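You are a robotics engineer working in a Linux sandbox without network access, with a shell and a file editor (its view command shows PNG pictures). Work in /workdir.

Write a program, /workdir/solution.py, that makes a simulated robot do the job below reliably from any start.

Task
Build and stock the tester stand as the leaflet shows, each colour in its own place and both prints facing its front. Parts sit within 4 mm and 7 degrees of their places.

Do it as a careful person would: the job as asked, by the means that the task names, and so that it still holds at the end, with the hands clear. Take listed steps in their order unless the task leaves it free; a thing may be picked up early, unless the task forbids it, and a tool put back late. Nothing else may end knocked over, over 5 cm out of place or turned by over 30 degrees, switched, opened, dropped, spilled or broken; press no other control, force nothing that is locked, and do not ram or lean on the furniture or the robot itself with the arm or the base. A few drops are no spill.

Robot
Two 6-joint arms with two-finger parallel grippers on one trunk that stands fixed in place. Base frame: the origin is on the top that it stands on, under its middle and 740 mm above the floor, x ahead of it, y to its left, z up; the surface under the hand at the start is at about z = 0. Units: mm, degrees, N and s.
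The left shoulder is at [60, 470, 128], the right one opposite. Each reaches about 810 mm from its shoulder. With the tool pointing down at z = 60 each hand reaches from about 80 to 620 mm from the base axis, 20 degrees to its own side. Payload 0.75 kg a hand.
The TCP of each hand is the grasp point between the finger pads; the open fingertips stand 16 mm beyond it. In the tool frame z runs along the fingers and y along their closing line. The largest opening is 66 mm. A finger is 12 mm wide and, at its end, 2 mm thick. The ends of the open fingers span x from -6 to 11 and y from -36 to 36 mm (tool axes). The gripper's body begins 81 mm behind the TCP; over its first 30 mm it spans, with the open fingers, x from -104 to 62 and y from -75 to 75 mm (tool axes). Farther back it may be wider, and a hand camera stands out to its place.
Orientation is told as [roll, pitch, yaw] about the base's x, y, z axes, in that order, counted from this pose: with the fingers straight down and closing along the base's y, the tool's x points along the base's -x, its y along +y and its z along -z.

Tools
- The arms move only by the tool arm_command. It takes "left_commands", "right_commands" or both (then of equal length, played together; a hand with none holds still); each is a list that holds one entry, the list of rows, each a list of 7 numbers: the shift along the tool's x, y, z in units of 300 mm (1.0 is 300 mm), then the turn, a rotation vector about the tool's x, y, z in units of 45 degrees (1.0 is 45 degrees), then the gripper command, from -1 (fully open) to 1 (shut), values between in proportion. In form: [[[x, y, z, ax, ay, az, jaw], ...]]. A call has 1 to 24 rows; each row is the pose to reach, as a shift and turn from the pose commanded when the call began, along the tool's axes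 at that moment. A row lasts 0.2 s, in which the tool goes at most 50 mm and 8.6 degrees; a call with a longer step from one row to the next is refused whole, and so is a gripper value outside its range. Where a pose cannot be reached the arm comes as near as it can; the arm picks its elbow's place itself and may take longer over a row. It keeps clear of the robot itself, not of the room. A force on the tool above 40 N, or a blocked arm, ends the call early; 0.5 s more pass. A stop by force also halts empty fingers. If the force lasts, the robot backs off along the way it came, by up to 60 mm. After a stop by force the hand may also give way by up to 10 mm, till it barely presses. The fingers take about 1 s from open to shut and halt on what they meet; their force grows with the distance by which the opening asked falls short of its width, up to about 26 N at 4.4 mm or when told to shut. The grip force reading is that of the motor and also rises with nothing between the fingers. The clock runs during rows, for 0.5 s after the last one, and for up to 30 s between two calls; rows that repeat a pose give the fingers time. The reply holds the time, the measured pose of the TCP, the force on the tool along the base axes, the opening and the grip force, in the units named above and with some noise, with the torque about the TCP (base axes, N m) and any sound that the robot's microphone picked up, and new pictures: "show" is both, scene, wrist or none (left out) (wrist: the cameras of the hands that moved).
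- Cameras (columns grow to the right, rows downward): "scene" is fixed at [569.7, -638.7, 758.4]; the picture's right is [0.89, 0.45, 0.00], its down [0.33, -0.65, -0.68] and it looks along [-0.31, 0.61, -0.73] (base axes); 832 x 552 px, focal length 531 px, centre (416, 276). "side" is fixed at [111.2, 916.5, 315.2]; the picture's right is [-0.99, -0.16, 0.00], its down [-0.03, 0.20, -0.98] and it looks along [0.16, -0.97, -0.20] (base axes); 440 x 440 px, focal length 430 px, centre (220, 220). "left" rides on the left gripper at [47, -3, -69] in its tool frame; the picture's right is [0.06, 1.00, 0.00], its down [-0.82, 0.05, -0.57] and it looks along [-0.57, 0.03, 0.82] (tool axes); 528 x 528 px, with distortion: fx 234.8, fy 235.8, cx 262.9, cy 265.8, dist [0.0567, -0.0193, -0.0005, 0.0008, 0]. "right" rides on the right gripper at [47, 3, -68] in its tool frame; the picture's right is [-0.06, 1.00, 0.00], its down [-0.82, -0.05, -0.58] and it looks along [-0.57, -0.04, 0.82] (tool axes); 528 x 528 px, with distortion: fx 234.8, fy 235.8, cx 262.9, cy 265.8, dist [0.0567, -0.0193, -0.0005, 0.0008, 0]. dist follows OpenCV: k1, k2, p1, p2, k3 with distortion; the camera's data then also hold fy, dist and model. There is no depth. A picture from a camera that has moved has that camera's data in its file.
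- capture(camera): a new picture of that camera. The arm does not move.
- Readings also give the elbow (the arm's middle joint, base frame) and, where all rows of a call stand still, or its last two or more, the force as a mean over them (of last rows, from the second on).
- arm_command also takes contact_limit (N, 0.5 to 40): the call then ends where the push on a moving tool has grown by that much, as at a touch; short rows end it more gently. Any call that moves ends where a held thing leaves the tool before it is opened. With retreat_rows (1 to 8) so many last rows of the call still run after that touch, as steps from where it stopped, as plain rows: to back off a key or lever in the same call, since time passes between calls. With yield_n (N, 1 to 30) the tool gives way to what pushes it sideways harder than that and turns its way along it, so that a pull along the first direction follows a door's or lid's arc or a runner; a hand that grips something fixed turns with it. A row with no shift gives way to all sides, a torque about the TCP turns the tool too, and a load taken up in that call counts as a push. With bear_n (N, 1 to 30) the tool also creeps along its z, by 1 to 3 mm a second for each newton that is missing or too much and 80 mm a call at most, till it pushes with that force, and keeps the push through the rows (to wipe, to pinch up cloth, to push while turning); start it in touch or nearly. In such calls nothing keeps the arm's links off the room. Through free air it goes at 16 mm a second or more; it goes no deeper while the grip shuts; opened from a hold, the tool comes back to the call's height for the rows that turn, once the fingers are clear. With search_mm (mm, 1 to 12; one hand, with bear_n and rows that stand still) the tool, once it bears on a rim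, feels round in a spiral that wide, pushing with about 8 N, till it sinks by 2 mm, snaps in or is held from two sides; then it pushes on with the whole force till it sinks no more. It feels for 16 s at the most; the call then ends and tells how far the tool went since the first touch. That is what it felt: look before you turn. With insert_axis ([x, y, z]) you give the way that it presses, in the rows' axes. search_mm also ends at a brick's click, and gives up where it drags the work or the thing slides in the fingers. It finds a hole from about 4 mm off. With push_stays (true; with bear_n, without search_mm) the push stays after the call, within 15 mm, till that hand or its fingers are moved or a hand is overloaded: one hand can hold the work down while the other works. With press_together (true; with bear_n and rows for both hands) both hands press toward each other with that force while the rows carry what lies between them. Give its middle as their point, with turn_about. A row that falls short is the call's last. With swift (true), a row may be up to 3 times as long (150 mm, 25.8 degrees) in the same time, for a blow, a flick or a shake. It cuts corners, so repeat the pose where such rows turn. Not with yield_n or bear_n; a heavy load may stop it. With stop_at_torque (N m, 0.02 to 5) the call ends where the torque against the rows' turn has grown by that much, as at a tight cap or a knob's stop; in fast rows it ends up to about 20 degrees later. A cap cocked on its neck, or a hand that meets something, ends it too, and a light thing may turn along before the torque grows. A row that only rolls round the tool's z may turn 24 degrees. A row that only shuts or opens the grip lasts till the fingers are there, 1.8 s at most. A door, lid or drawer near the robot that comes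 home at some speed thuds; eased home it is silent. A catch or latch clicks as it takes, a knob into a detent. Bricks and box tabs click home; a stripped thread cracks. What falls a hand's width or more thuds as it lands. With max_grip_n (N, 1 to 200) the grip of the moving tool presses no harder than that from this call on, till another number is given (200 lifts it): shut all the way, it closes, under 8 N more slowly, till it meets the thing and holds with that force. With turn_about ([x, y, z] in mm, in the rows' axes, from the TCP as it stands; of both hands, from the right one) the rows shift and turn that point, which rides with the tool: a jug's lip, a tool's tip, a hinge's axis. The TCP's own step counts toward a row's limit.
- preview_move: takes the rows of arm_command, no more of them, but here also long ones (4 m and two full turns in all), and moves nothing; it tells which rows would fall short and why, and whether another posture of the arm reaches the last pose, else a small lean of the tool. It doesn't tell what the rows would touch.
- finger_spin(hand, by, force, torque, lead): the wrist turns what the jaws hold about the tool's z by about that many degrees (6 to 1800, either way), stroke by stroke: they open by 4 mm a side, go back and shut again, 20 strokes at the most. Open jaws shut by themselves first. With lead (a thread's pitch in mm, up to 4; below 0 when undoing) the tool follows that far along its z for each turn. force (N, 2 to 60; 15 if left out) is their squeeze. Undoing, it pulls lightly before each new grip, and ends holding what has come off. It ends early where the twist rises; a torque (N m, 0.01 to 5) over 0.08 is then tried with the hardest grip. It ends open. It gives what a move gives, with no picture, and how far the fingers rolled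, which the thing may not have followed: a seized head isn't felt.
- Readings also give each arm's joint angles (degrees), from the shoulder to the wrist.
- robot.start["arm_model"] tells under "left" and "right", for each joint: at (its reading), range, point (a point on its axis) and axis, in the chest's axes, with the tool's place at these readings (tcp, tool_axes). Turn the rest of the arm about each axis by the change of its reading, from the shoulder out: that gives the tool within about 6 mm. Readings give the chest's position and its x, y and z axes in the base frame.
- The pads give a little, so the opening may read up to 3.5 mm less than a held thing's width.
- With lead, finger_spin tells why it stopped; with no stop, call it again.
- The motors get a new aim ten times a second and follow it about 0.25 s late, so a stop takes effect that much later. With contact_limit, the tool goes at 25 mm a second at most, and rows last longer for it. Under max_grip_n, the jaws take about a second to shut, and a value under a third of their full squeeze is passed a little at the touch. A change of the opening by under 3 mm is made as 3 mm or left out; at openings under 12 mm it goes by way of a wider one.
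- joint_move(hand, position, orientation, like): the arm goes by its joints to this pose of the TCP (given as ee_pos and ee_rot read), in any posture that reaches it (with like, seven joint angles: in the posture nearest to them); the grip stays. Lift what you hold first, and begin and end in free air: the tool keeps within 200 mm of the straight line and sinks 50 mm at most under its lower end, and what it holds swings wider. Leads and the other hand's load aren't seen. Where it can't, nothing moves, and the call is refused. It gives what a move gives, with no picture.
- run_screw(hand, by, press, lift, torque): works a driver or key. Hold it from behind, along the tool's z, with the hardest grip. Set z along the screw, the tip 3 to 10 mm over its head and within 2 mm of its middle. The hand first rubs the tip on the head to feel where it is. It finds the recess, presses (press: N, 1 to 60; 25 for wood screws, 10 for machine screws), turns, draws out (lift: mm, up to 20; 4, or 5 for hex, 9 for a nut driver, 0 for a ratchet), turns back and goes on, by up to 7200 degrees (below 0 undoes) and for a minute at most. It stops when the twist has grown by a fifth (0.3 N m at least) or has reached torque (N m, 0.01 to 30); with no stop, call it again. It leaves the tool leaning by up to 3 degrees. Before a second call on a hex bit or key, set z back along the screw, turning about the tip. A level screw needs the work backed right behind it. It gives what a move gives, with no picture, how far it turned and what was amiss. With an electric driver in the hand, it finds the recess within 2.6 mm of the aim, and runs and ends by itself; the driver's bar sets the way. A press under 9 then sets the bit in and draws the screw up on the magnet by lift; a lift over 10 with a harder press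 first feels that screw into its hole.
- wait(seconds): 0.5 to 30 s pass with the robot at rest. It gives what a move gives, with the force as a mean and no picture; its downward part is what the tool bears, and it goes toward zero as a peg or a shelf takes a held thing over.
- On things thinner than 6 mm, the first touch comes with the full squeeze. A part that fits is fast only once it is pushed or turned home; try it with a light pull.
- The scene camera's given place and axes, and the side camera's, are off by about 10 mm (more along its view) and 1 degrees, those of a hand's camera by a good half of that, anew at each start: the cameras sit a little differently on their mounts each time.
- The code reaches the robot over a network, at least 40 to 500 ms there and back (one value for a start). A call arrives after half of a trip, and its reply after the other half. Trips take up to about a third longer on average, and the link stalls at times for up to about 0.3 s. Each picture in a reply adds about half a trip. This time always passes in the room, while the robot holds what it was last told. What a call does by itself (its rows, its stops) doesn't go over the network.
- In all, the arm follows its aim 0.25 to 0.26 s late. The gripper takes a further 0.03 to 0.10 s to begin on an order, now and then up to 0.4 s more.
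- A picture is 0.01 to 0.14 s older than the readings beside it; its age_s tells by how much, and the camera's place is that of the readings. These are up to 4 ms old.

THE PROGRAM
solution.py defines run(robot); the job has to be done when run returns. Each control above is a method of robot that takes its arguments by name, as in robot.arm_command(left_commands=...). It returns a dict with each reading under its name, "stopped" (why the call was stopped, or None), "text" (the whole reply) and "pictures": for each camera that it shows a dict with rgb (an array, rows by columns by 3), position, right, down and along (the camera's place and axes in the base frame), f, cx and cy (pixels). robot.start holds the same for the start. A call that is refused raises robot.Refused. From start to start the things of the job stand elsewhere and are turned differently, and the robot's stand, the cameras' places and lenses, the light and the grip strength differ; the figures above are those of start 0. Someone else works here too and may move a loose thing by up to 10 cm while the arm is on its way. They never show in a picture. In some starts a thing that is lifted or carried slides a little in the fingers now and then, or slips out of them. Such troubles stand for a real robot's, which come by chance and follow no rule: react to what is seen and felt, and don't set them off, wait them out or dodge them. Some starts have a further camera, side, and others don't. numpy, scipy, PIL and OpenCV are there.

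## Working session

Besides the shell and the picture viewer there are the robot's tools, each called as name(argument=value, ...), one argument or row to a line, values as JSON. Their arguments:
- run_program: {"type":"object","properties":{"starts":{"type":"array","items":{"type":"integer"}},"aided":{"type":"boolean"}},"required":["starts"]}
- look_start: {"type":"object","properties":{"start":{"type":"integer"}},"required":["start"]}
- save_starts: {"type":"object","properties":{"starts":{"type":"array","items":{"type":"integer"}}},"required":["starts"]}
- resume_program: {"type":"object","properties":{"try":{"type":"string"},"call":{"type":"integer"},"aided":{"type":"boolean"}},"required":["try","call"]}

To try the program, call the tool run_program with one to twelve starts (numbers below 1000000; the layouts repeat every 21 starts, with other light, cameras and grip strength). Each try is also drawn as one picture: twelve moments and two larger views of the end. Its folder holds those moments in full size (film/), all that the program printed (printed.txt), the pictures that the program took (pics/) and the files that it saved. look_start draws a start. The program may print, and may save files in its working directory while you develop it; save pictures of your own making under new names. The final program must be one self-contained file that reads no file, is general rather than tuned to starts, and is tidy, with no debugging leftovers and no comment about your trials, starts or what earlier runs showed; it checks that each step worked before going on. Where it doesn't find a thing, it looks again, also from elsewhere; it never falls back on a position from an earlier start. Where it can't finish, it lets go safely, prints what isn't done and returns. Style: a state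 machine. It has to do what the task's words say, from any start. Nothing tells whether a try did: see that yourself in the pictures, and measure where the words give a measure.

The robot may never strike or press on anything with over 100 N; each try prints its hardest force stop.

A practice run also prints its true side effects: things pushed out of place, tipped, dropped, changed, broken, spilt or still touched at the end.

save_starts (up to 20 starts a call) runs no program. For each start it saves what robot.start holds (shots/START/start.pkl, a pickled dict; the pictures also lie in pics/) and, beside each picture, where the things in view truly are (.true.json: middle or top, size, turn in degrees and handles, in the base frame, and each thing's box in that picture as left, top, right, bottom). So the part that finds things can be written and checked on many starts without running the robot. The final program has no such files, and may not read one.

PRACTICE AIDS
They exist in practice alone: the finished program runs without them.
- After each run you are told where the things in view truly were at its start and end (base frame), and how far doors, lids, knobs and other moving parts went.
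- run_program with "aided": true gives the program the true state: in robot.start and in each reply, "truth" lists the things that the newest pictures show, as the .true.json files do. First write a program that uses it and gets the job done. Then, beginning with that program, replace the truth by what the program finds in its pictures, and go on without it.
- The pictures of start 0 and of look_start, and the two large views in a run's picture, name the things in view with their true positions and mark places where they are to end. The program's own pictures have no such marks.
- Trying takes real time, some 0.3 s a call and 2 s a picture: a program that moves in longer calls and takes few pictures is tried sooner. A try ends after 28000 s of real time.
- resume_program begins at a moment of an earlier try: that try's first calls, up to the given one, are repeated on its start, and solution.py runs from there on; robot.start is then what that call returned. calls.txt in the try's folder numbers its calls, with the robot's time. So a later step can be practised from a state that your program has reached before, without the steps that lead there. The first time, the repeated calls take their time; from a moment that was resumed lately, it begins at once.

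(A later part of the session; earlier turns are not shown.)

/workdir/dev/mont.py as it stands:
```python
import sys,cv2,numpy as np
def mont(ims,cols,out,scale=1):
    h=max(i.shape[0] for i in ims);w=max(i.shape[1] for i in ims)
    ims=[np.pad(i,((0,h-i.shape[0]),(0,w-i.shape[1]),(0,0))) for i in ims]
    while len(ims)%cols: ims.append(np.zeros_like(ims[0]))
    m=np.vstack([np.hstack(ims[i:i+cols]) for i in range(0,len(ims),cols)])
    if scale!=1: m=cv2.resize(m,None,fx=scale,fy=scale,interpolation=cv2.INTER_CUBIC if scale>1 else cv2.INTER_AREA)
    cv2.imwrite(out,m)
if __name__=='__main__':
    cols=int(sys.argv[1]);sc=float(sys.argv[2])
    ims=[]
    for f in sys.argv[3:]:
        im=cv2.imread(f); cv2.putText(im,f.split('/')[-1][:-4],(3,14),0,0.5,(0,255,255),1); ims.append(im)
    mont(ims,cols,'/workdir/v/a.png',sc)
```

```bash
cd /workdir && cat dev/src/70_cell.py dev/src/80_transfer.py
```

```text
# ---------------------------------------------------------------- the two arms in their room

POST = [block(90, 90, 0, 700, is_round=True), block(130, 130, 0, 60, is_round=True)]
BEYOND = [block(500, 400, 0, 145, 400, 660)]
# Until the parts and the leaflet have been found, the arms keep clear of all the room where they might be.
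UNSEEN_PARTS = [block(700, 1300, 0, 80, 300), block(330, 700, 0, 145, 300, 440)]
UNSEEN_LEAFLET = [solid.at(planar(425, y, 0)) for solid in LEAFLET_SOLIDS for y in (-140, 280, 700)]


class Cell:
    """Both arms, what stands around them, and safe travel among it."""

    def __init__(self, robot):
        self.robot = robot
        self.arms = [Arm(robot, "left"), Arm(robot, "right")]
        bases = [block(230, 230, 0, 70, *arm.chain.shoulder[:2], is_round=True) for arm in self.arms]
        self.fixtures = {"robot": POST + bases, "beyond": BEYOND, "unseen parts": UNSEEN_PARTS, "leaflet": UNSEEN_LEAFLET}
        self.plinth = None
        self.parts = []

    def other(self, arm):
        return self.arms[arm is self.arms[0]]

    def obstacles(self, arm, ignored=(), with_plinth=True):
        """What this arm has to keep clear of; without an arm, all but the robot."""
        solids = [solid for group in self.fixtures.values() for solid in group]
        if arm is not None:
            solids += arm_solids(self.other(arm))
            ignored = (*ignored, arm.held)
        if self.plinth is not None and with_plinth:
            solids.append(PLINTH_BLOCK.at(self.plinth))
        return solids + [solid for part in self.parts if part not in ignored for solid in part.solids()]

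    def occluders(self, ignored=(), with_plinth=True):
        """The solids that are known to stand in the way of a view."""
        return [solid for solid in self.obstacles(None, ignored, with_plinth) if solid not in UNSEEN_PARTS + UNSEEN_LEAFLET]

    def skin(self, arm):
        if arm.held is None:
            return hand_skin(arm.opening)
        carried = arm.held.kind.skin
        return np.vstack([hand_skin(arm.held.kind.width), with_room(apply(inv(arm.grip), carried[:, :3]), carried[:, 3])])

    def travel(self, arm, goal):
        """Takes the arm through free air to these joint readings."""
        skin, solids = self.skin(arm), self.obstacles(arm)
        path = plan_path(arm, goal, skin, solids, 12) or plan_path(arm, goal, skin, solids, 3)
        if path is None:
            raise Setback("no free way for the %s arm" % arm.name)
        arm.follow(path)

    def park(self, arm):
        goal = arm.joints(pose(TOOL_DOWN, arm.chain.shoulder * [0, 0.92, 0] + [280, 0, 230]))
        if abs(goal - arm.q)[:3].max() > 3 * DEG:
            self.travel(arm, goal)

    def free(self, arm, tools, room=15.0):
        """Those of the tool poses that the arm reaches with room to spare."""
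        tools = tools[arm.reaches(tools)]
        if not len(tools):
            return tools
        return tools[arm_clearance(arm, arm.joints(tools), self.skin(arm), self.obstacles(arm)) >= room]

    def nearest(self, arm, tools):
        """The joint readings of the tool pose that takes the least travel and the least bent wrist."""
        q = arm.joints(tools)
        return q[(abs(q - arm.q) @ [2, 2, 2, 1, 1, 0.4] + abs(q[:, 3])).argmin()]

    def find_mounts(self):
        for arm in self.arms:
            mount = find_mount(View(self.robot.start["pictures"][arm.name], arm))
            for x in (260, 200, 320):
                if mount is None:
                    self.travel(arm, arm.joints(pose(TOOL_DOWN, (x, arm.chain.shoulder[1] * 0.6, 230))))
                    mount = find_mount(arm.look())
            if mount is None:
                raise Setback("the %s camera does not show the fingers" % arm.name)
            arm.rough_mount = mount

    def first_sight_of_plinth(self, arm):
        known = [] if self.plinth is None else [self.plinth[:2, 3]]
        for x, y in known + [(250, 20), (150, 20), (340, 20), (250, 120), (250, -80), (150, 120), (150, -80)]:
            tools = self.free(arm, viewpoints(arm, (x, y, 0), (340,), attitudes((-30, 0, 30), (0,), (-20, -10, 0, 10, 20))))
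            if len(tools):
                self.travel(arm, self.nearest(arm, tools))
                view = arm.look()
                match = find_plinth(view)
                if match:
                    return view, match
        raise Setback("the plinth is not to be seen")

    def calibrate(self):
        """Learns where each hand truly is by looking at the plinth from many postures. Returns the views."""
        sightings = []
        for arm in self.arms:
            self.park(self.other(arm))
            view, match = self.first_sight_of_plinth(arm)
            sightings.append((view, inv(view.camera) @ match.place, match.covariance))
            self.plinth, misses = calibrate(self.arms, sightings, levelled(match.place))
            tools = self.free(arm, viewpoints(arm, self.plinth[:3, 3], (215, 270), attitudes(
                range(-180, 180, 20), (-30, -15, 0, 15, 30), (-25, 0, 25))), 22)
            for goal in sorted(informative(arm, tools, 8), key=lambda q: q[5]):
                self.travel(arm, goal)
                view = arm.look()
                match = find_plinth(view)
                if match:
                    sightings.append((view, inv(view.camera) @ match.place, match.covariance))
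                    self.plinth, misses = calibrate(self.arms, sightings, self.plinth)
            if sum(sighting[0].arm is arm and miss < 4 for sighting, miss in zip(sightings, misses)) < 5:
                raise Setback("too few clear views of the plinth from the %s hand" % arm.name)
        return [sighting[0] for sighting in sightings]

    def view_of(self, arm, target, distances, orientations, room=15.0):
        """A picture of the target from the handiest of these viewpoints, or None if none is to be had."""
        tools = self.free(arm, viewpoints(arm, target, distances, orientations), room)
        if not len(tools):
            return None
        self.travel(arm, self.nearest(arm, tools))
        return arm.look()

    def views_around(self, target, count, distances, yaws, tilts=(-20, 0, 20)):
        """Pictures of the target from so many of these sides, taken by whichever empty hand gets there."""
        views = []
        for yaw in yaws:
            orientations = attitudes((yaw - 20, yaw, yaw + 20), tilts, (-15, 0, 15))
            for arm in sorted(self.arms, key=lambda arm: norm(arm.chain.shoulder - target)):
                if len(views) < count and arm.held is None and arm.reaches(viewpoints(arm, target, distances, orientations)).any():
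                    self.park(self.other(arm))
                    view = self.view_of(arm, target, distances, orientations)
                    if view:
                        views.append(view)
                        break
        return views

    def side_views(self, arm, part, count):
        """Yields pictures of the part from aslant, where heights show; each from another side, the clearest side first."""
        target = apply(part.place, (0, 0, part.kind.solids[0].half[2]))
        tools = self.free(arm, viewpoints(arm, target, (190, 240), attitudes(range(-180, 180, 30), (-45, -30, -10))))
        if len(tools):
            q, occluders = arm.joints(tools), self.occluders((part,))
            merits = np.array([len(visible_edges(part.edges, tool @ arm.mount(), part.place, occluders)) for tool in tools])
            merits = merits / max(merits.max(), 1) + np.minimum(norm(tools[:, :2, 2]), 0.65) - 0.06 * abs(q - arm.q).sum(1)
            for _ in range(count):
                if merits.max() > -np.inf:
                    best = merits.argmax()
                    merits[norm(tools[:, :3, 0] - tools[best, :3, 0]) < 0.6] = -np.inf
                    self.travel(arm, q[best])
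                    yield arm.look()

    def stand_edges(self, eye):
        members = [(part, part.socket) for part in self.parts if part.socket is not None]
        return group_edges(eye, plinth_edges(eye), members, (DECK, POT))

    def move_plinth(self, place):
        self.plinth = levelled(place)
        for part in self.parts:
            if part.socket is not None:
                part.place = self.plinth @ part.socket

    def track_plinth(self, view):
        """The plinth's pose as this view has it, small errors of the arm included; None if it is not where it was."""
        occluders = [solid for part in self.parts if part.socket is None for solid in part.solids()]
        for mm, degrees, reaches in ((2, 0.5, (8, 5, 3, 2, 2)), (8, 3, (24, 16, 10, 6, 3, 2))):
            match = match_edges(view, view.camera, self.stand_edges, self.plinth,
                                leeway(view.camera, self.plinth, mm, degrees, (1, 0.3)), reaches, occluders)
            if match.clarity > CLEAR or match.count < 20:
                if match.count > 70:
                    self.move_plinth(match.place)
                return match.place
        return None


# ---------------------------------------------------------------- choosing a grip

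STAND_OFF = 45.0


def lift_for(cell, part, place):
    """How far the part has to be lifted straight up before it is free."""
    is_in_stand = PLINTH_BLOCK.at(cell.plinth).distance(place[:3, 3] * [1, 1, 0]) <= 0
    return max(28.0, part.seat[2, 3] + part.kind.depth + 12 - place[2, 3] if is_in_stand else 0)


def station_costs(cell, arm, part, place, opening, rise, backing):
    """For each grip of the part at this place: how awkward it is, infinite where it can't be had."""
    kind = part.kind
    tools = place @ kind.grips
    stations = np.array([tools, shift(z=rise) @ tools, shift(z=-4) @ tools, tools @ shift(z=-backing)])
    costs = np.full(len(tools), np.inf)
    usable = arm.reaches(stations.reshape(-1, 4, 4)).reshape(4, -1).all(0)
    if usable.any():
        solids = cell.obstacles(None, (part,)) + [solid.at(place) for solid in kind.solids]
        q = arm.joints(stations[:, usable].reshape(-1, 4, 4)).reshape(4, -1, 6)
        room = np.min([arm_clearance(arm, angles, hand_skin(opening), solids[:-len(kind.solids)]) for angles in q[[0, 3]]], 0)
        body = hand_skin(opening)[hand_skin(opening)[:, 2] < -55]
        room = np.minimum(room, clearance(tools[usable], body, solids[-len(kind.solids):]))
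        strain = (np.maximum(0, 45 - q[:, :, 2].min(0) / DEG) / 12) ** 2 + (np.maximum(0, 35 - q[:, :, 4].min(0) / DEG) / 12) ** 2
        strain += (q[0, :, 3] / DEG / 45) ** 2 + (np.maximum(0, abs(q[0, :, 5]) / DEG - 150) / 12) ** 2
        costs[usable] = np.where(room > -0.5, strain + (np.maximum(0, 5 - room) / 2) ** 2, np.inf)
    return costs


class Transfer:
    """One trip of a part: how awkward it is, the arm, its grip, and the goal in the plinth's frame or on the table."""

    def __init__(self, cost=np.inf, arm=None, grip=None, goal=None, socket=None):
        self.cost, self.arm, self.grip, self.goal, self.socket = cost, arm, grip, goal, socket


def best_transfer(cell, part, start, goal, is_socket):
    """The least awkward way to take the part from the start to the goal."""
    kind, best = part.kind, Transfer()
    for arm in cell.arms:
        taking = kind.grip_costs + station_costs(cell, arm, part, start, kind.width + 2 * kind.margin,
                                                 lift_for(cell, part, start), STAND_OFF)
        if np.isfinite(taking).any():
            leaving = station_costs(cell, arm, part, goal, kind.width + 2 * kind.slack, kind.depth + 12, 20)
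            costs = taking + leaving[kind.turned_grips]
            turning, grip = np.unravel_index(costs.argmin(), costs.shape)
            if costs.min() < best.cost:
                turned = goal @ turn(z=kind.symmetries[turning])
                best = Transfer(costs.min(), arm, kind.grips[grip], turned, inv(cell.plinth) @ turned if is_socket else None)
    return best


def free_spots(cell, part, near):
    """Places on the table with room all round for the part, the nearest first."""
    points = ground_grid((80, 441), (-340, 301), 10, 40).reshape(-1, 3)
    room = np.min([solid.distance(points) for solid in cell.occluders((part,))], 0)
    points = points[room > 45 + norm(part.kind.solids[0].half[:2])]
    return [planar(*point[:2]) for point in sorted(points, key=lambda point: norm(point - near))]


def halfway_stops(cell, part):
    """Where the part can be left standing, to be taken up again with another grip or by the other hand."""
    if part.kind is PANEL:
        return [(cell.plinth @ other.seat, True) for other in cell.parts
                if other.kind is PANEL and other is not part and other.socket is None and part.socket is None]
    if part.kind in (POT, LIPSTICK):
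        return [(spot, False) for spot in free_spots(cell, part, (part.place[:3, 3] + cell.plinth[:3, 3]) / 2)[:24:2]]
    return []


def plan_transfer(cell, part):
    """The next trip of the part: to its seat, or to a halfway stop if that is much handier."""
    seat = cell.plinth @ part.seat
    best = best_transfer(cell, part, part.place, seat, True)
    least = best.cost
    for stop, is_socket in halfway_stops(cell, part) if least > 14 else ():
        first = best_transfer(cell, part, part.place, stop, is_socket)
        if first.cost + 6 < least:
            cost = first.cost + 6 + best_transfer(cell, part, first.goal, seat, True).cost
            if cost < least:
                best, least = first, cost
    return best


# ---------------------------------------------------------------- putting a part in

def correct_grip(view, arm, may_have_pivoted):
    """Takes over what the picture shows of how the part has slid, or pivoted, between the pads."""
    match = find_in_hand(view, arm, (0, -3, 3, 6, 9, 12), (0, -6, 6, -12, 12, -18, 18) if may_have_pivoted else (0,))
    if match.clarity > CLEAR:
        change = untwist(arm.grip @ match.place)
        shares = np.full(6, 1.0 if norm(change[3:]) > 3 * DEG else arm.held.kind.sway)
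        shares[2] = abs(change[2]) > 2.5
        arm.grip = inv(twist(shares * change)) @ arm.grip


def sink(arm, goal, mouth):
    """Pushes the held part gently down into its place. Returns how far it has stayed above the bottom.

    The goal is its pose at the bottom; the mouth is the same pose as the opening at the top has it.
    """
    kind = arm.held.kind
    reach = max(kind.solids[0].half[:2])

    def offset():
        return untwist(inv(goal) @ arm.held_place())

    arm.lower_by_shoulder(inv(arm.grip)[:3, 3], offset()[2] - max(kind.depth - 6.5, 0))
    stalls, before = 0, np.inf
    for _ in range(30):
        left = offset()[2]
        stalls = stalls + 1 if before - left < 1.5 else 0
        has_entered, before = left < kind.depth - 3.5, left
        if stalls > (0 if left < 2.2 else 4 if has_entered else 3):
            break
        line = twist(np.clip((left - 5) / (kind.depth - 5), 0, 1) * untwist(inv(goal) @ mouth))
        if has_entered and stalls:
            line = shift(*np.clip(0.5 * (offset()[:2] - line[:2, 3]), -1, 1)) @ line
        push = min(9, max(5, left + 3.5)) + 1.5 * stalls if has_entered else 6
        target = shift(z=left - push) @ goal @ line
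        if stalls:
            radius = 0.5 + 0.5 * stalls
            swing = 0 if kind is POT else min(radius / reach / DEG, 1.5)
            wiggle = [planar(radius * np.cos(angle), radius * np.sin(angle), swing * np.sin(1.5 * angle))
                      for angle in np.arange(1, 7) * np.pi / 3 + stalls]
            arm.follow(arm.joints(target @ np.array(wiggle + [np.eye(4)]) @ arm.grip), rest=1, is_free=False)
        else:
            arm.glide(target @ arm.grip, 5, rest=1, is_free=False)
    return offset()[2]


def find_seated(view, part, place, occluders):
    """Fits a part that should sit at this place, but may have stayed above it."""
    covariance = spread((0.8, 0.8, 3.0), (1.5, 1.5, 2))
    matches = [match_edges(view, view.camera, part.edges, place, covariance, (5, 3, 2, 2), occluders, start=shift(z=height) @ place)
               for height in (0, 5, 10)]
    return max(matches, key=lambda match: match.clarity - 0.008 * abs(match.place[2, 3] - place[2, 3]))


def seat_miss(cell, view, part, socket):
    """The twist from the socket to where the view shows the part, or None if it does not show it clearly."""
    plinth = cell.track_plinth(view)
    if plinth is None:
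        return None
    match = find_seated(view, part, plinth @ socket, cell.occluders((part,), with_plinth=False))
    return untwist(inv(plinth @ socket) @ match.place) if match.clarity > CLEAR - 0.04 and match.count > 15 else None


def sits_right(miss):
    return miss is not None and norm(miss[:2]) < 3.5 and miss[2] < 3.2 and norm(miss[3:]) < 5.5 * DEG
```

```bash
cd /workdir && cat dev/src/90_job.py; cat dev/spy.py dev/rec.py
```

```text
# ---------------------------------------------------------------- the job

class State(enum.Enum):
    CALIBRATE = enum.auto()
    READ_LEAFLET = enum.auto()
    SURVEY = enum.auto()
    CHOOSE = enum.auto()
    SEARCH = enum.auto()
    APPROACH = enum.auto()
    GRASP = enum.auto()
    CARRY = enum.auto()
    FIND_STAND = enum.auto()
    ALIGN = enum.auto()
    INSERT = enum.auto()
    RELEASE = enum.auto()
    VERIFY = enum.auto()
    RECOVER = enum.auto()
    INSPECT = enum.auto()
    FINISH = enum.auto()
    END = enum.auto()


SURVEY_SPOTS = dict(right=[(400, -130), (440, -270), (420, -420), (280, -400), (260, -250), (240, -90), (80, -110), (60, -270)],
                    left=[(70, 130), (210, 230), (340, 230), (400, 90)])
ALL_ROUND = np.array([0, 120, 240, 60, 180, 300])
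MOST_SETBACKS = 8


def area_around(point, radius):
    return tuple((max(low, middle - radius), min(high, middle + radius)) for (low, high), middle in zip(TABLE, point))


class Job:
    """The state machine: each state has a method of its name, which returns the next state."""

    def __init__(self, robot):
        self.robot, self.cell = robot, Cell(robot)
        self.views = []
        self.part = self.transfer = None
        self.failed_state = None
        self.setbacks = self.rounds = self.insertions = self.inspections = 0
        self.goal = self.mouth = None

    def run(self):
        state = State.CALIBRATE
        while state is not State.END:
            try:
                state = getattr(self, state.name.lower())()
            except (Setback, self.robot.Refused) as setback:
                print("%s: %s" % (state.name.lower().replace("_", " "), setback))
                state = self.after_setback(state)

    def after_setback(self, state):
        counter = self.part or self
        counter.setbacks += 1
        if counter.setbacks > MOST_SETBACKS:
            return State.FINISH
        return State.RECOVER if self.part else state

    # ------------------------------------------------------------ getting to know the scene

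    def calibrate(self):
        for arm in self.cell.arms:
            arm.take_control()
        self.cell.find_mounts()
        self.views = self.cell.calibrate()
        return State.READ_LEAFLET

    def read_leaflet(self):
        """Finds the leaflet and reads from it which colour goes where."""
        cell = self.cell
        for x, y in ((500, -120), (500, -240), (500, 0), (470, 120), (470, -60), (530, -180)):
            arm = cell.arms[y < 60]
            cell.park(cell.other(arm))
            view = cell.view_of(arm, (x, y, 50), (280, 320), attitudes((-20, 0, 20), (-25, -10)))
            match = view and find_leaflet(view)
            if match and match.clarity > 0.6:
                lipsticks = read_colours(view, match.place, LIPSTICK_X, ROW_Y, LIPSTICK_TINTS)
                pots = read_colours(view, match.place, POT_X, POT_Y, POT_TINTS)
                if lipsticks and pots:
                    cell.fixtures["leaflet"] = [solid.at(levelled(match.place)) for solid in LEAFLET_SOLIDS]
                    cell.parts = kit(lipsticks, pots)
                    self.views.append(view)
                    return State.SURVEY
        raise Setback("the leaflet is not to be read")

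    def survey(self):
        """Looks over the table, from other sides in each further round, till all parts are found."""
        cell = self.cell
        yaw = (0, 50, -50, 100, -100)[self.rounds % 5]
        self.rounds += 1
        for arm in reversed(cell.arms):
            cell.park(cell.other(arm))
            for spot in SURVEY_SPOTS[arm.name]:
                for steps in ((0,), (-12, 0, 12), (-25, 0, 25)):
                    view = cell.view_of(arm, (*spot, 0), (330,), attitudes(yaw + 1.5 * np.array(steps), steps, steps))
                    if view:
                        self.views.append(view)
                        break
        self.locate(cell.parts, self.views, TABLE)
        missing = [part.name for part in cell.parts if part.place is None]
        if missing:
            self.views = self.views[-30:]
            raise Setback("not found yet: " + ", ".join(missing))
        del cell.fixtures["unseen parts"]
        self.views = []
        self.order_panels()
        return State.CHOOSE

    def locate(self, parts, views, area):
        """Looks in these views for those of the parts whose places are not known."""
        cell = self.cell
        parts = [part for part in parts if part.place is None]
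        if any(part.name in RACK_PLACES for part in parts):
            self.locate_in_rack([part for part in parts if part.name in RACK_PLACES], views)
        for part in parts:
            if part.kind is DECK:
                part.place = find_deck(views, cell.occluders(), area, (REST_HEIGHT,))
                if part.place is not None:
                    cell.fixtures["rest"] = [solid.at(part.place) for solid in REST_SOLIDS]
        # The beige lipstick looks much like the table, so it is looked for when the others no longer mislead.
        for part in sorted(parts, key=lambda part: (part.kind is LIPSTICK, part.colour == "beige")):
            if part.kind in (POT, LIPSTICK):
                part.place = (find_pot if part.kind is POT else find_lipstick)(views, part, cell.occluders(), area)

    def locate_in_rack(self, parts, views):
        cell = self.cell
        rack = find_rack(views, cell.occluders())
        if rack is not None:
            cell.fixtures["rack"] = [RACK_BLOCK.at(rack)]
            for part in parts:
                part.place = rack @ RACK_PLACES[part.name]
            for part in parts:
                if isinstance(part.kind, Card):
                    part.place = with_print_in_front(views, part, cell.occluders((part,)))

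    def order_panels(self):
        """The seat that is harder to reach is filled first, so that the other can serve as a halfway stop."""
        cell = self.cell
        first, second = cell.parts[:2]
        costs = [best_transfer(cell, first, first.place, cell.plinth @ part.seat, True).cost for part in (first, second)]
        if costs[1] > costs[0]:
            first.seat, second.seat = second.seat, first.seat

    # ------------------------------------------------------------ taking a part

    def choose(self):
        """Takes on the leaflet's next step and plans how to do it."""
        self.transfer = None
        self.part = next((part for part in self.cell.parts if not part.is_seated), None)
        if self.part is None:
            return State.INSPECT
        if self.part.place is None:
            return State.SEARCH
        transfer = plan_transfer(self.cell, self.part)
        if transfer.arm is None:
            self.lose_track()
            raise Setback("no grip takes the %s to its seat" % self.part.name)
        self.transfer, self.insertions = transfer, 0
        return State.APPROACH

    def lose_track(self):
        self.part.last_seen = self.part.place[:3, 3] * [1, 1, 0]
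        self.part.place = self.part.socket = None

    def search(self):
        """Looks for a part that is not where it was: first near there, then farther off."""
        cell, part = self.cell, self.part
        cell.fixtures["unseen parts"] = UNSEEN_PARTS[:1]
        views = []
        for offsets, radius in ((((0, 0),), 150), (((130, 0), (-130, 0), (0, 130), (0, -130)), 350)):
            for offset in offsets:
                views += cell.views_around(part.last_seen + (*offset, 0), 4 - len(offsets) // 2, (250, 310), ALL_ROUND + 37 * part.setbacks)
            self.locate([part], views, area_around(part.last_seen, radius))
            if part.place is not None:
                del cell.fixtures["unseen parts"]
                return State.CHOOSE
        raise Setback("the %s is not to be found" % part.name)

    def approach(self):
        """Brings the open fingers round the part, aiming anew by a picture at each stage."""
        cell, part, arm, grip = self.cell, self.part, self.transfer.arm, self.transfer.grip
        cell.park(cell.other(arm))
        arm.opening = part.kind.width + 2 * part.kind.margin
        cell.travel(arm, arm.joints(part.place @ grip @ shift(z=-STAND_OFF - 10)))
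        self.sight_part(3.0, (10, 7, 5, 3, 2, 2))
        for backing in (36 if part.kind is PANEL else 26, 0):
            goal = part.place @ grip @ shift(z=-backing)
            arm.glide(goal)
            arm.settle(goal, PINCH, 1.2, 2.0, 1.0, 5)
            moved_by = self.sight_part(1.0, (5, 3, 2, 2))
        if moved_by > 1.5:
            arm.settle(part.place @ grip, PINCH, 1.2, 2.0, 1.0, 5)
        return State.GRASP

    def sight_part(self, slack, reaches):
        """Checks in a new picture that the part is still there, and corrects its place. Returns by how much."""
        part, arm = self.part, self.transfer.arm
        view = arm.look()
        match = match_edges(view, view.camera, part.edges, part.place, leeway(view.camera, part.place, slack, slack, (0.5, 0.2)),
                            reaches, self.cell.obstacles(arm, (part,)))
        if match.clarity < CLEAR - 0.04:
            self.lose_track()
            raise Setback("the %s is not where it was" % part.name)
        before = part.place
        part.place = levelled(match.place @ inv(before)) @ before
        part.place[:2, 3] = match.place[:2, 3]
        return norm(part.place[:2, 3] - before[:2, 3])

    def grasp(self):
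        part, arm, grip = self.part, self.transfer.arm, self.transfer.grip
        arm.set_opening(0, 7)
        if abs(arm.gap + 1.2 - part.kind.width) > 2.2:
            self.lose_track()
            raise Setback("the fingers have not closed on the %s" % part.name)
        # The pads centre the part between them, but do not shift it along their faces.
        miss = untwist(inv(part.place @ grip @ shift(*PINCH)) @ arm.tool() @ shift(*PINCH)) * [1, 0, 1, 0, 1, 0]
        arm.held, arm.grip = part, grip @ shift(*PINCH) @ twist(miss) @ shift(*-PINCH)
        part.socket = None
        arm.glide(shift(z=lift_for(self.cell, part, part.place)) @ arm.tool(), is_free=False)
        return State.CARRY

    # ------------------------------------------------------------ putting it in

    def carry(self):
        cell, transfer, arm = self.cell, self.transfer, self.transfer.arm
        self.goal = self.mouth = transfer.goal if transfer.socket is None else cell.plinth @ transfer.socket
        cell.travel(arm, arm.joints(shift(z=self.part.kind.depth + 24) @ self.goal @ arm.grip))
        return State.INSERT if transfer.socket is None else State.ALIGN

    def find_stand(self):
        """Looks for the plinth where it has been moved to."""
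        cell, arm = self.cell, self.transfer.arm
        cell.fixtures["unseen parts"] = [block(500, 500, 0, 145 if self.part.kind is STRIP else 95).at(cell.plinth)]
        cell.park(arm)
        views = cell.views_around(cell.plinth[:3, 3], 3, (310, 360), ALL_ROUND + 37 * self.part.setbacks)
        hidden = [solid for part in cell.parts if part.socket is None and part is not arm.held for solid in part.solids()]
        place = find_stand(views, cell.stand_edges, hidden, area_around(cell.plinth[:3, 3], 300))
        del cell.fixtures["unseen parts"]
        if place is None:
            raise Setback("the plinth is not to be found")
        cell.move_plinth(place)
        cell.park(cell.other(arm))
        return State.CARRY if arm.held else State.CHOOSE

    def align(self):
        """Brings the part just above its opening, aiming anew by a picture at each stage."""
        cell, part, arm = self.cell, self.part, self.transfer.arm
        for is_first in (True, False):
            view = arm.look()
            if is_first:
                correct_grip(view, arm, self.insertions > 0)
            part.place = arm.held_place()
            plinth = cell.track_plinth(view)
            if plinth is None:
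                part.setbacks += 1
                return State.FIND_STAND if part.setbacks <= MOST_SETBACKS else State.FINISH
            self.goal = plinth @ self.transfer.socket
            self.mouth = self.through_deck(view, plinth) if part.kind is LIPSTICK else self.goal
            foot = inv(arm.grip)[:3, 3]
            hover = arm.tool(arm.raised_by_shoulder(arm.joints(shift(z=part.kind.depth - 1) @ self.mouth @ arm.grip), foot, 8))
            if is_first:
                arm.glide(shift(z=8) @ hover)
                arm.glide(hover)
                arm.settle(hover, foot, 1.5, 2.0, 0.8, 4)
            else:
                arm.settle(hover, foot, 0.6, 2.0, 0.45, 10)
        return State.INSERT

    def through_deck(self, view, plinth):
        """The goal as the deck's hole has it; the deck has some play on its tabs."""
        deck = next(part for part in self.cell.parts if part.kind is DECK)
        match = match_edges(view, view.camera, deck.edges, plinth @ deck.socket, spread((1.0, 0.7, 0.5), (0.5, 0.3, 0.4)),
                            (6, 4, 3, 2, 2), [solid for part in self.cell.parts if part is not deck for solid in part.solids()])
        place = match.place if match.clarity > CLEAR else plinth @ deck.socket
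        nominal = min((deck.seat @ turn(z=angle) for angle in DECK.symmetries), key=lambda seat: abs(seat - deck.socket).sum())
        return place @ inv(nominal) @ self.transfer.socket

    def insert(self):
        part, arm = self.part, self.transfer.arm
        self.insertions += 1
        if self.transfer.socket is None:
            correct_grip(arm.look(), arm, False)
            arm.glide(shift(z=8) @ self.goal @ arm.grip)
            arm.glide(shift(z=-3) @ self.goal @ arm.grip, 3, is_free=False)
            return State.RELEASE
        left = sink(arm, self.goal, self.mouth)
        if left > min(8, part.kind.depth - 3):
            raise Setback("the %s has stopped %.0f mm above its seat" % (part.name, left))
        return State.RELEASE

    def release(self):
        part, arm = self.part, self.transfer.arm
        arm.relax()
        part.place = self.goal if self.transfer.socket is not None else levelled(arm.held_place())
        arm.held = None
        arm.set_opening(part.kind.width + 2 * part.kind.slack, 6)
        arm.glide(arm.tool() @ shift(z=-STAND_OFF), is_free=False)
        return State.CHOOSE if self.transfer.socket is None else State.VERIFY

    def verify(self):
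        self.check_seat(self.transfer.arm, self.transfer.socket)
        return State.CHOOSE

    def check_seat(self, arm, socket):
        """Makes sure by pictures that the part sits in its socket; if it does not, notes where it is instead."""
        cell, part = self.cell, self.part
        misses = []
        for view in cell.side_views(arm, part, 3):
            miss = seat_miss(cell, view, part, socket)
            if sits_right(miss):
                part.socket = socket @ planar(miss[0], miss[1], miss[5] / DEG)
                part.place = cell.plinth @ part.socket
                return
            misses += [] if miss is None else [miss]
        self.transfer = part.socket = None
        if not misses:
            self.lose_track()
            raise Setback("the %s is not to be seen in its seat" % part.name)
        part.place = cell.plinth @ socket @ twist(np.median(misses, 0))
        raise Setback("the %s does not sit right" % part.name)

    # ------------------------------------------------------------ setbacks and the end

    def recover(self):
        """Gets the hand clear, and goes on from where things really are."""
        part = self.part
        if self.transfer is None:
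            return State.CHOOSE
        arm = self.transfer.arm
        if arm.holds():
            arm.relax()
            top = self.goal[2, 3] + part.kind.depth + 20 if self.goal is not None else 0
            arm.glide(shift(z=np.clip(top - arm.held_place()[2, 3], 5, 80)) @ arm.tool(), is_free=False)
            return State.CARRY
        if arm.held is not None:
            part.place, arm.held = arm.held_place(), None
            self.lose_track()
        arm.set_opening(part.kind.width + 2 * part.kind.slack)
        backed = arm.tool() @ shift(z=-STAND_OFF)
        arm.glide(backed if arm.reaches(backed) else shift(z=30) @ arm.tool(), is_free=False)
        return State.CHOOSE

    def inspect(self):
        """Looks the whole stand over, in case a later step has disturbed an earlier one."""
        cell = self.cell
        views = cell.views_around(apply(cell.plinth, (0, 0, 50)), 2, (260, 310), yaw_of(cell.plinth) + np.array([60, 120, 90, 20, 160]), (-40, -25))
        for part in cell.parts:
            if not any(sits_right(seat_miss(cell, view, part, part.socket)) for view in views):
                self.part = part
                arm = min(cell.arms, key=lambda arm: norm(arm.chain.shoulder - part.place[:3, 3]))
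                cell.park(cell.other(arm))
                self.check_seat(arm, part.socket)
        return State.FINISH

    def finish(self):
        """Sets down what is still held, takes the hands away and tells what is not done."""
        cell = self.cell
        for arm in cell.arms:
            try:
                cell.park(arm)
            except (Setback, self.robot.Refused) as setback:
                print("finish: %s" % setback)
        undone = [part.name for part in cell.parts if not part.is_seated]
        print("Not done: " + (", ".join(undone) or "all of it") + "." if undone or not cell.parts else "The tester stand is built and stocked.")
        return State.END


def run(robot):
    Job(robot).run()


# ---- dev only: logging by wrapping
def tw(T): return untwist(T)/np.repeat([1,DEG],3)
def _wrap_state(name):
    f=getattr(Job,name)
    def g(self):
        TAG['tag']=name+(' '+self.part.name if self.part else '');TAG['job']=self;n=len(LOG);t0=time.process_time()
        try: r=f(self)
        finally:
            if time.process_time()-t0>8: print('  cpu',name,round(time.process_time()-t0))
        c=self.cell
        if name=='calibrate': note('cal',cals=[a.calibration for a in c.arms],mounts=[a.rough_mount for a in c.arms],plinth=c.plinth)
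        if name in('survey','search'): note('map',places={p.name:p.place for p in c.parts},plinth=c.plinth);print(name,'call',len(LOG),[(p.name[:3],*p.place[:2,3].round().astype(int).tolist()) for p in (c.parts if name=='survey' else [self.part]) if p.place is not None])
        if name=='choose' and self.transfer:
            t=self.transfer;print('==',self.part.name,t.arm.name,'cost',round(t.cost,1),'tilt',round(np.arctan2(-t.grip[2,0],-t.grip[2,2])/DEG),apply(t.grip,PINCH).round(),'seat' if t.socket is not None and norm(t.socket[:3,3]-self.part.seat[:3,3])<5 else 'RELAY','call',len(LOG))
        if name=='grasp': print(' grasp gap',self.transfer.arm.gap,tw(inv(self.transfer.grip@shift(*PINCH))@self.transfer.arm.grip@shift(*PINCH))[[0,2,4]])
        if name=='align' and r is State.INSERT:
            a=self.transfer.arm;print(' hover',len(LOG)-n,'calls',tw(inv(self.mouth)@a.held_place()),'mouth',tw(inv(self.goal)@self.mouth)[:2])
        return r
    setattr(Job,name,g)
for _s in State:
    if _s is not State.END: _wrap_state(_s.name.lower())
_sp=Job.sight_part
def sp(self,*a):
    b=self.part.place;TAG['m']=None
    try: return _sp(self,*a)
    finally:
        m=TAG['m']
        if m is not None:
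            note('pre',name=self.part.name,guess=b,fit=m.place,grip=self.transfer.grip,arm=self.transfer.arm.name,clarity=m.clarity)
            print(' pre',tw(inv(b)@m.place)[[0,1,2,5]],'%.2f'%m.clarity,m.count)
Job.sight_part=sp
_me=match_edges
def match_edges(*a,**k):
    m=_me(*a,**k);TAG['m']=m;return m
_fh=find_in_hand
def find_in_hand(view,arm,slides,pivots=(0,)):
    m=_fh(view,arm,slides,pivots);print(' hand',tw(arm.grip@m.place),'%.2f'%m.clarity,m.count,'gap',arm.gap)
    note('over',name=arm.held.name,grip=arm.grip,fit=m.place,arm=arm.name,clarity=m.clarity);return m
_tp=Cell.track_plinth
def tp(self,view):
    b=self.plinth;r=_tp(self,view);m=TAG['m'];print(' plinth',tw(inv(b)@m.place),'%.2f'%m.clarity,m.count)
    note('plinth',guess=b,fit=m.place,arm=view.arm.name,clarity=m.clarity,count=m.count);return r
Cell.track_plinth=tp
_fs=find_seated
def find_seated(view,part,place,occ):
    m=_fs(view,part,place,occ);print(' seated',tw(inv(place)@m.place),'%.2f'%m.clarity,m.count)
    note('seated',name=part.name,guess=place,fit=m.place,arm=view.arm.name,clarity=m.clarity,count=m.count);return m
_sink=sink
def sink(arm,goal,mouth):
    out=[];pl=arm.play
    def play(*a,**k):
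        try: pl(*a,**k)
        finally: e=tw(inv(goal)@arm.held_place());out.append('%.1f(%.1f,%.1f)'%(e[2],e[0],e[1]))
    arm.play=play
    try: return _sink(arm,goal,mouth)
    finally: del arm.play;print(' sink',*out);note('sink',name=arm.held.name,arm=arm.name,goal=goal,mouth=mouth,grip=arm.grip,n=len(out))


# ---- dev only: recording
import pickle, time, traceback
LOG = []
TAG = {}


class Recorder:
    def __init__(self, robot):
        self._robot, self.start, self.Refused = robot, robot.start, robot.Refused
        self._keep(robot.start, 'start', {})

    def _keep(self, o, name, kw):
        d = {k: v for k, v in o.items() if k != 'pictures'}
        d['pictures'] = {c: {a: b for a, b in p.items() if a != 'rgb'} for c, p in o.get('pictures', {}).items()}
        d.update(call=name, args=kw, tag=TAG.get('tag'))
        LOG.append(d)

    def __getattr__(self, name):
        def call(**kw):
            o = getattr(self._robot, name)(**kw)
            self._keep(o, name, kw)
            return o
        return call


NOTES = []


def note(kind, **kw):
    NOTES.append(dict(kind=kind, at=len(LOG) - 1, **kw))


_run = run
_print = print


def print(*a):
    with open('out.txt', 'a') as f:
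        _print(*a, file=f)


def run(robot):
    np.set_printoptions(suppress=True, linewidth=220, precision=2)
    t0 = time.process_time()
    try:
        _run(Recorder(robot))
    except Exception:
        print(traceback.format_exc())
        _print(traceback.format_exc()[-300:])
    _print('calls', len(LOG), 'pictures', sum(len(o['pictures']) for o in LOG), 'cpu', round(time.process_time() - t0), 't', LOG[-1].get('t'))
    pickle.dump(LOG, open('log.pkl', 'wb'))
    pickle.dump(NOTES, open('notes.pkl', 'wb'))
```

```bash
cd /workdir && cat dev/off.py dev/ed.py; ls runs; ls runs/019_start9; ls dev
```

```text
import sys,pickle,glob,json,time,types
sys.path.insert(0,'/workdir/dev')
exec(''.join(open(f).read() for f in sorted(glob.glob('/workdir/dev/src/*.py'))))
from mont import mont
np.set_printoptions(suppress=True,linewidth=220,precision=2)
def load(d):
    log=pickle.load(open(d+'/log.pkl','rb'))
    fs={c:sorted(glob.glob(d+f'/pics/*_{c}.png')) for c in('left','right','scene','side')}
    n={c:0 for c in fs}
    for o in log:
        for c,p in o.get('pictures',{}).items():
            p['file']=fs[c][n[c]];n[c]+=1
    return log
def mkarms(start): 
    r=types.SimpleNamespace(start=start);return [Arm(r,'left'),Arm(r,'right')]
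def mkview(o,arm):
    p=dict(o['pictures'][arm.name])
    if 'rgb' not in p: p['rgb']=cv2.imread(p['file'])[:,:,::-1]
    arm.read(o);v=View(p,arm);v.file=p.get('file','');v.rgb=p['rgb'];return v
def draw(v,items=(),scale=1,gain=1.0,mask=False):
    im=cv2.convertScaleAbs(np.ascontiguousarray(v.rgb[:,:,::-1]),alpha=gain)
    if mask: im[cv2.morphologyEx(v.usable,cv2.MORPH_GRADIENT,np.ones((2,2),'u1'))>0]=(255,255,0)
    im=cv2.resize(im,None,fx=scale,fy=scale,interpolation=cv2.INTER_CUBIC)
    for model,place,*rest in items:
        cam=rest[0] if rest else v.camera
        e=model(apply(inv(place),cam[:3,3]))
        for u in v.project(apply(inv(cam)@place,e[:,:3])):
            u=((u+.5)*scale-.5).round().astype(int)
            if 0<=u[0]<im.shape[1] and 0<=u[1]<im.shape[0]: im[u[1]:u[1]+1+(scale>1),u[0]:u[0]+1+(scale>1)]=(0,255,0)
    cv2.putText(im,getattr(v,'file','')[-13:-4],(3,14),0,0.5,(0,255,255),1)
    return im
def tw(T): return untwist(T)/np.repeat([1,DEG],3)
def mounted(start):
    arms=mkarms(start)
    for a in arms: a.rough_mount=find_mount(mkview(start,a))
    return arms
def truth(o,name): return [t for t in o['truth'] if t['name']==name]
class EndOfLog(Exception): pass
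class Replay:
    Refused=RuntimeError
    def __init__(s,d,quiet=False): s.log=load(d);s.i=0;s.start=s._get(0);s.quiet=quiet
    def _get(s,i):
        o=dict(s.log[i]);o['pictures']={c:dict(p,rgb=cv2.imread(p['file'])[:,:,::-1]) for c,p in o['pictures'].items()};return o
    def __getattr__(s,name):
        def call(**kw):
            s.i+=1
            if s.i>=len(s.log): raise EndOfLog()
            if s.log[s.i]['call']!=name or s.log[s.i]['args'].get('show')!=kw.get('show'): raise EndOfLog('diverged at %d'%s.i)
            return s._get(s.i)
        return call
def calibrated(d):
    log=load(d);notes=pickle.load(open(d+'/notes.pkl','rb'));arms=mkarms(log[0]);n=[n for n in notes if n['kind']=='cal'][-1]
    for a,c,m in zip(arms,n['cals'],n['mounts']): a.calibration=np.r_[c,np.zeros(21-len(c))];a.rough_mount=m
    return log,arms,n['plinth'],notes
def tagged(log,arms,*tags): return [mkview(o,a) for o in log if o['tag'] in tags for a in arms if a.name in o['pictures']]
def rectify(v,plane,xr,yr,s=5,cam=None,tick=10,gamma=1):
    cam=v.camera if cam is None else cam
    x,y=np.meshgrid(np.arange(xr[0],xr[1],1/s),np.arange(yr[1],yr[0],-1/s))
    u=v.project(apply(inv(cam)@plane,np.stack([x,y,0*x],-1))).astype('f4')
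    im=cv2.remap(np.ascontiguousarray(v.rgb[:,:,::-1]),u,None,cv2.INTER_CUBIC);im=(255*(im/255.)**gamma).astype('u1')
    for a in range(-300,300,tick):
        if xr[0]<a<xr[1]:
            c=int(round((a-xr[0])*s));im[::6,c]=(0,255,0);cv2.putText(im,str(a),(c+1,10),0,.35,(0,255,255))
        if yr[0]<a<yr[1]:
            r=int(round((yr[1]-a)*s));im[r,::6]=(0,255,0);cv2.putText(im,str(a),(1,r-1),0,.35,(0,255,255))
    return im
XZ=turn(x=90);YZ=turn(z=90)@turn(x=90)

def kind_of(name):
    return PANEL if 'panel' in name else DECK if 'deck' in name else LIPSTICK if 'lipstick' in name else POT if 'pot' in name else HEADER if 'header' in name else STRIP
def part_of(name,place=None): return Part(name,kind_of(name),place,name.split()[0])
def noted(d,*kinds):
    log,arms,pl,notes=calibrated(d);T=[n['T'] for n in notes if n['kind']=='T']
    for n in notes:
        if n['kind'] in kinds:
            a=arms[n['arm']=='right'];n['T']=T and T[0];n['run']=d
            yield n,(lambda a=a,n=n:mkview(log[n['at']],a)),a
def tplace(t): return planar(t['centre'][0],t['centre'][1],t['yaw'],t['foot_top_z'][0])
exec(open('/workdir/dev/truthy.py').read())
def surveyed(d,tags=('survey','leaflet','cal')):
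    log,arms,pl,notes=calibrated(d)
    things=[t for o in log if o['tag'] in ('survey','leaflet','cal','start',None) for t in o.get('truth',[])]
    T=pl@inv(tplace([t for t in things if t['name']=='tester plinth'][0]))
    c=types.SimpleNamespace(plinth=pl);from_truth(c,things,T)
    c.T=T;c.leaflet=[t for t in things if t['name']=='leaflet'][:1];c.arms=arms
    return tagged(log,arms,*tags),c
def sub(f,a,b):
    f='/workdir/dev/src/'+f if '/' not in f else f
    s=open(f).read(); assert a in s,(f,a); open(f,'w').write(s.replace(a,b,1))
def cut(f,a,b,new):
    f='/workdir/dev/src/'+f if '/' not in f else f
    s=open(f).read(); i=s.index(a); j=s.index(b,i) if b else len(s); open(f,'w').write(s[:i]+new+s[j:])
003_start13
004_start13
005_start13
005_start17
006_start34
007_start13
008_start13
009_start17
010_start17
011_start0
011_start1
011_start11
011_start14
011_start15
011_start4
011_start5
011_start8
012_start4
013_start12
013_start4
014_start12
014_start13
014_start4
015_start12
015_start13
015_start4
016_start13
017_start1
017_start12
017_start17
017_start4
018_start2
018_start3
018_start6
019_start10
019_start14
019_start16
019_start18
019_start19
019_start23
019_start7
019_start9
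calls.txt
film
film.png
log.pkl
notes.pkl
out.txt
pics
printed.txt
solution.py
build.sh
cal1.py
cal2.py
cal3.py
ed.py
ef.py
exp1.py
exp10.py
exp2.py
exp3.py
exp4.py
exp5.py
exp6.py
exp7.py
exp8.py
exp9.py
exp_head.py
keep_018.py
kin.py
ld.py
mont.py
off.py
plot.py
rec.py
spy.py
src
t_cal.py
t_cal2.py
t_cal3.py
t_cal4.py
t_det.py
t_fing.py
t_hand.py
t_miss.py
t_plan.py
t_res.py
t_x.py
truthy.py
```

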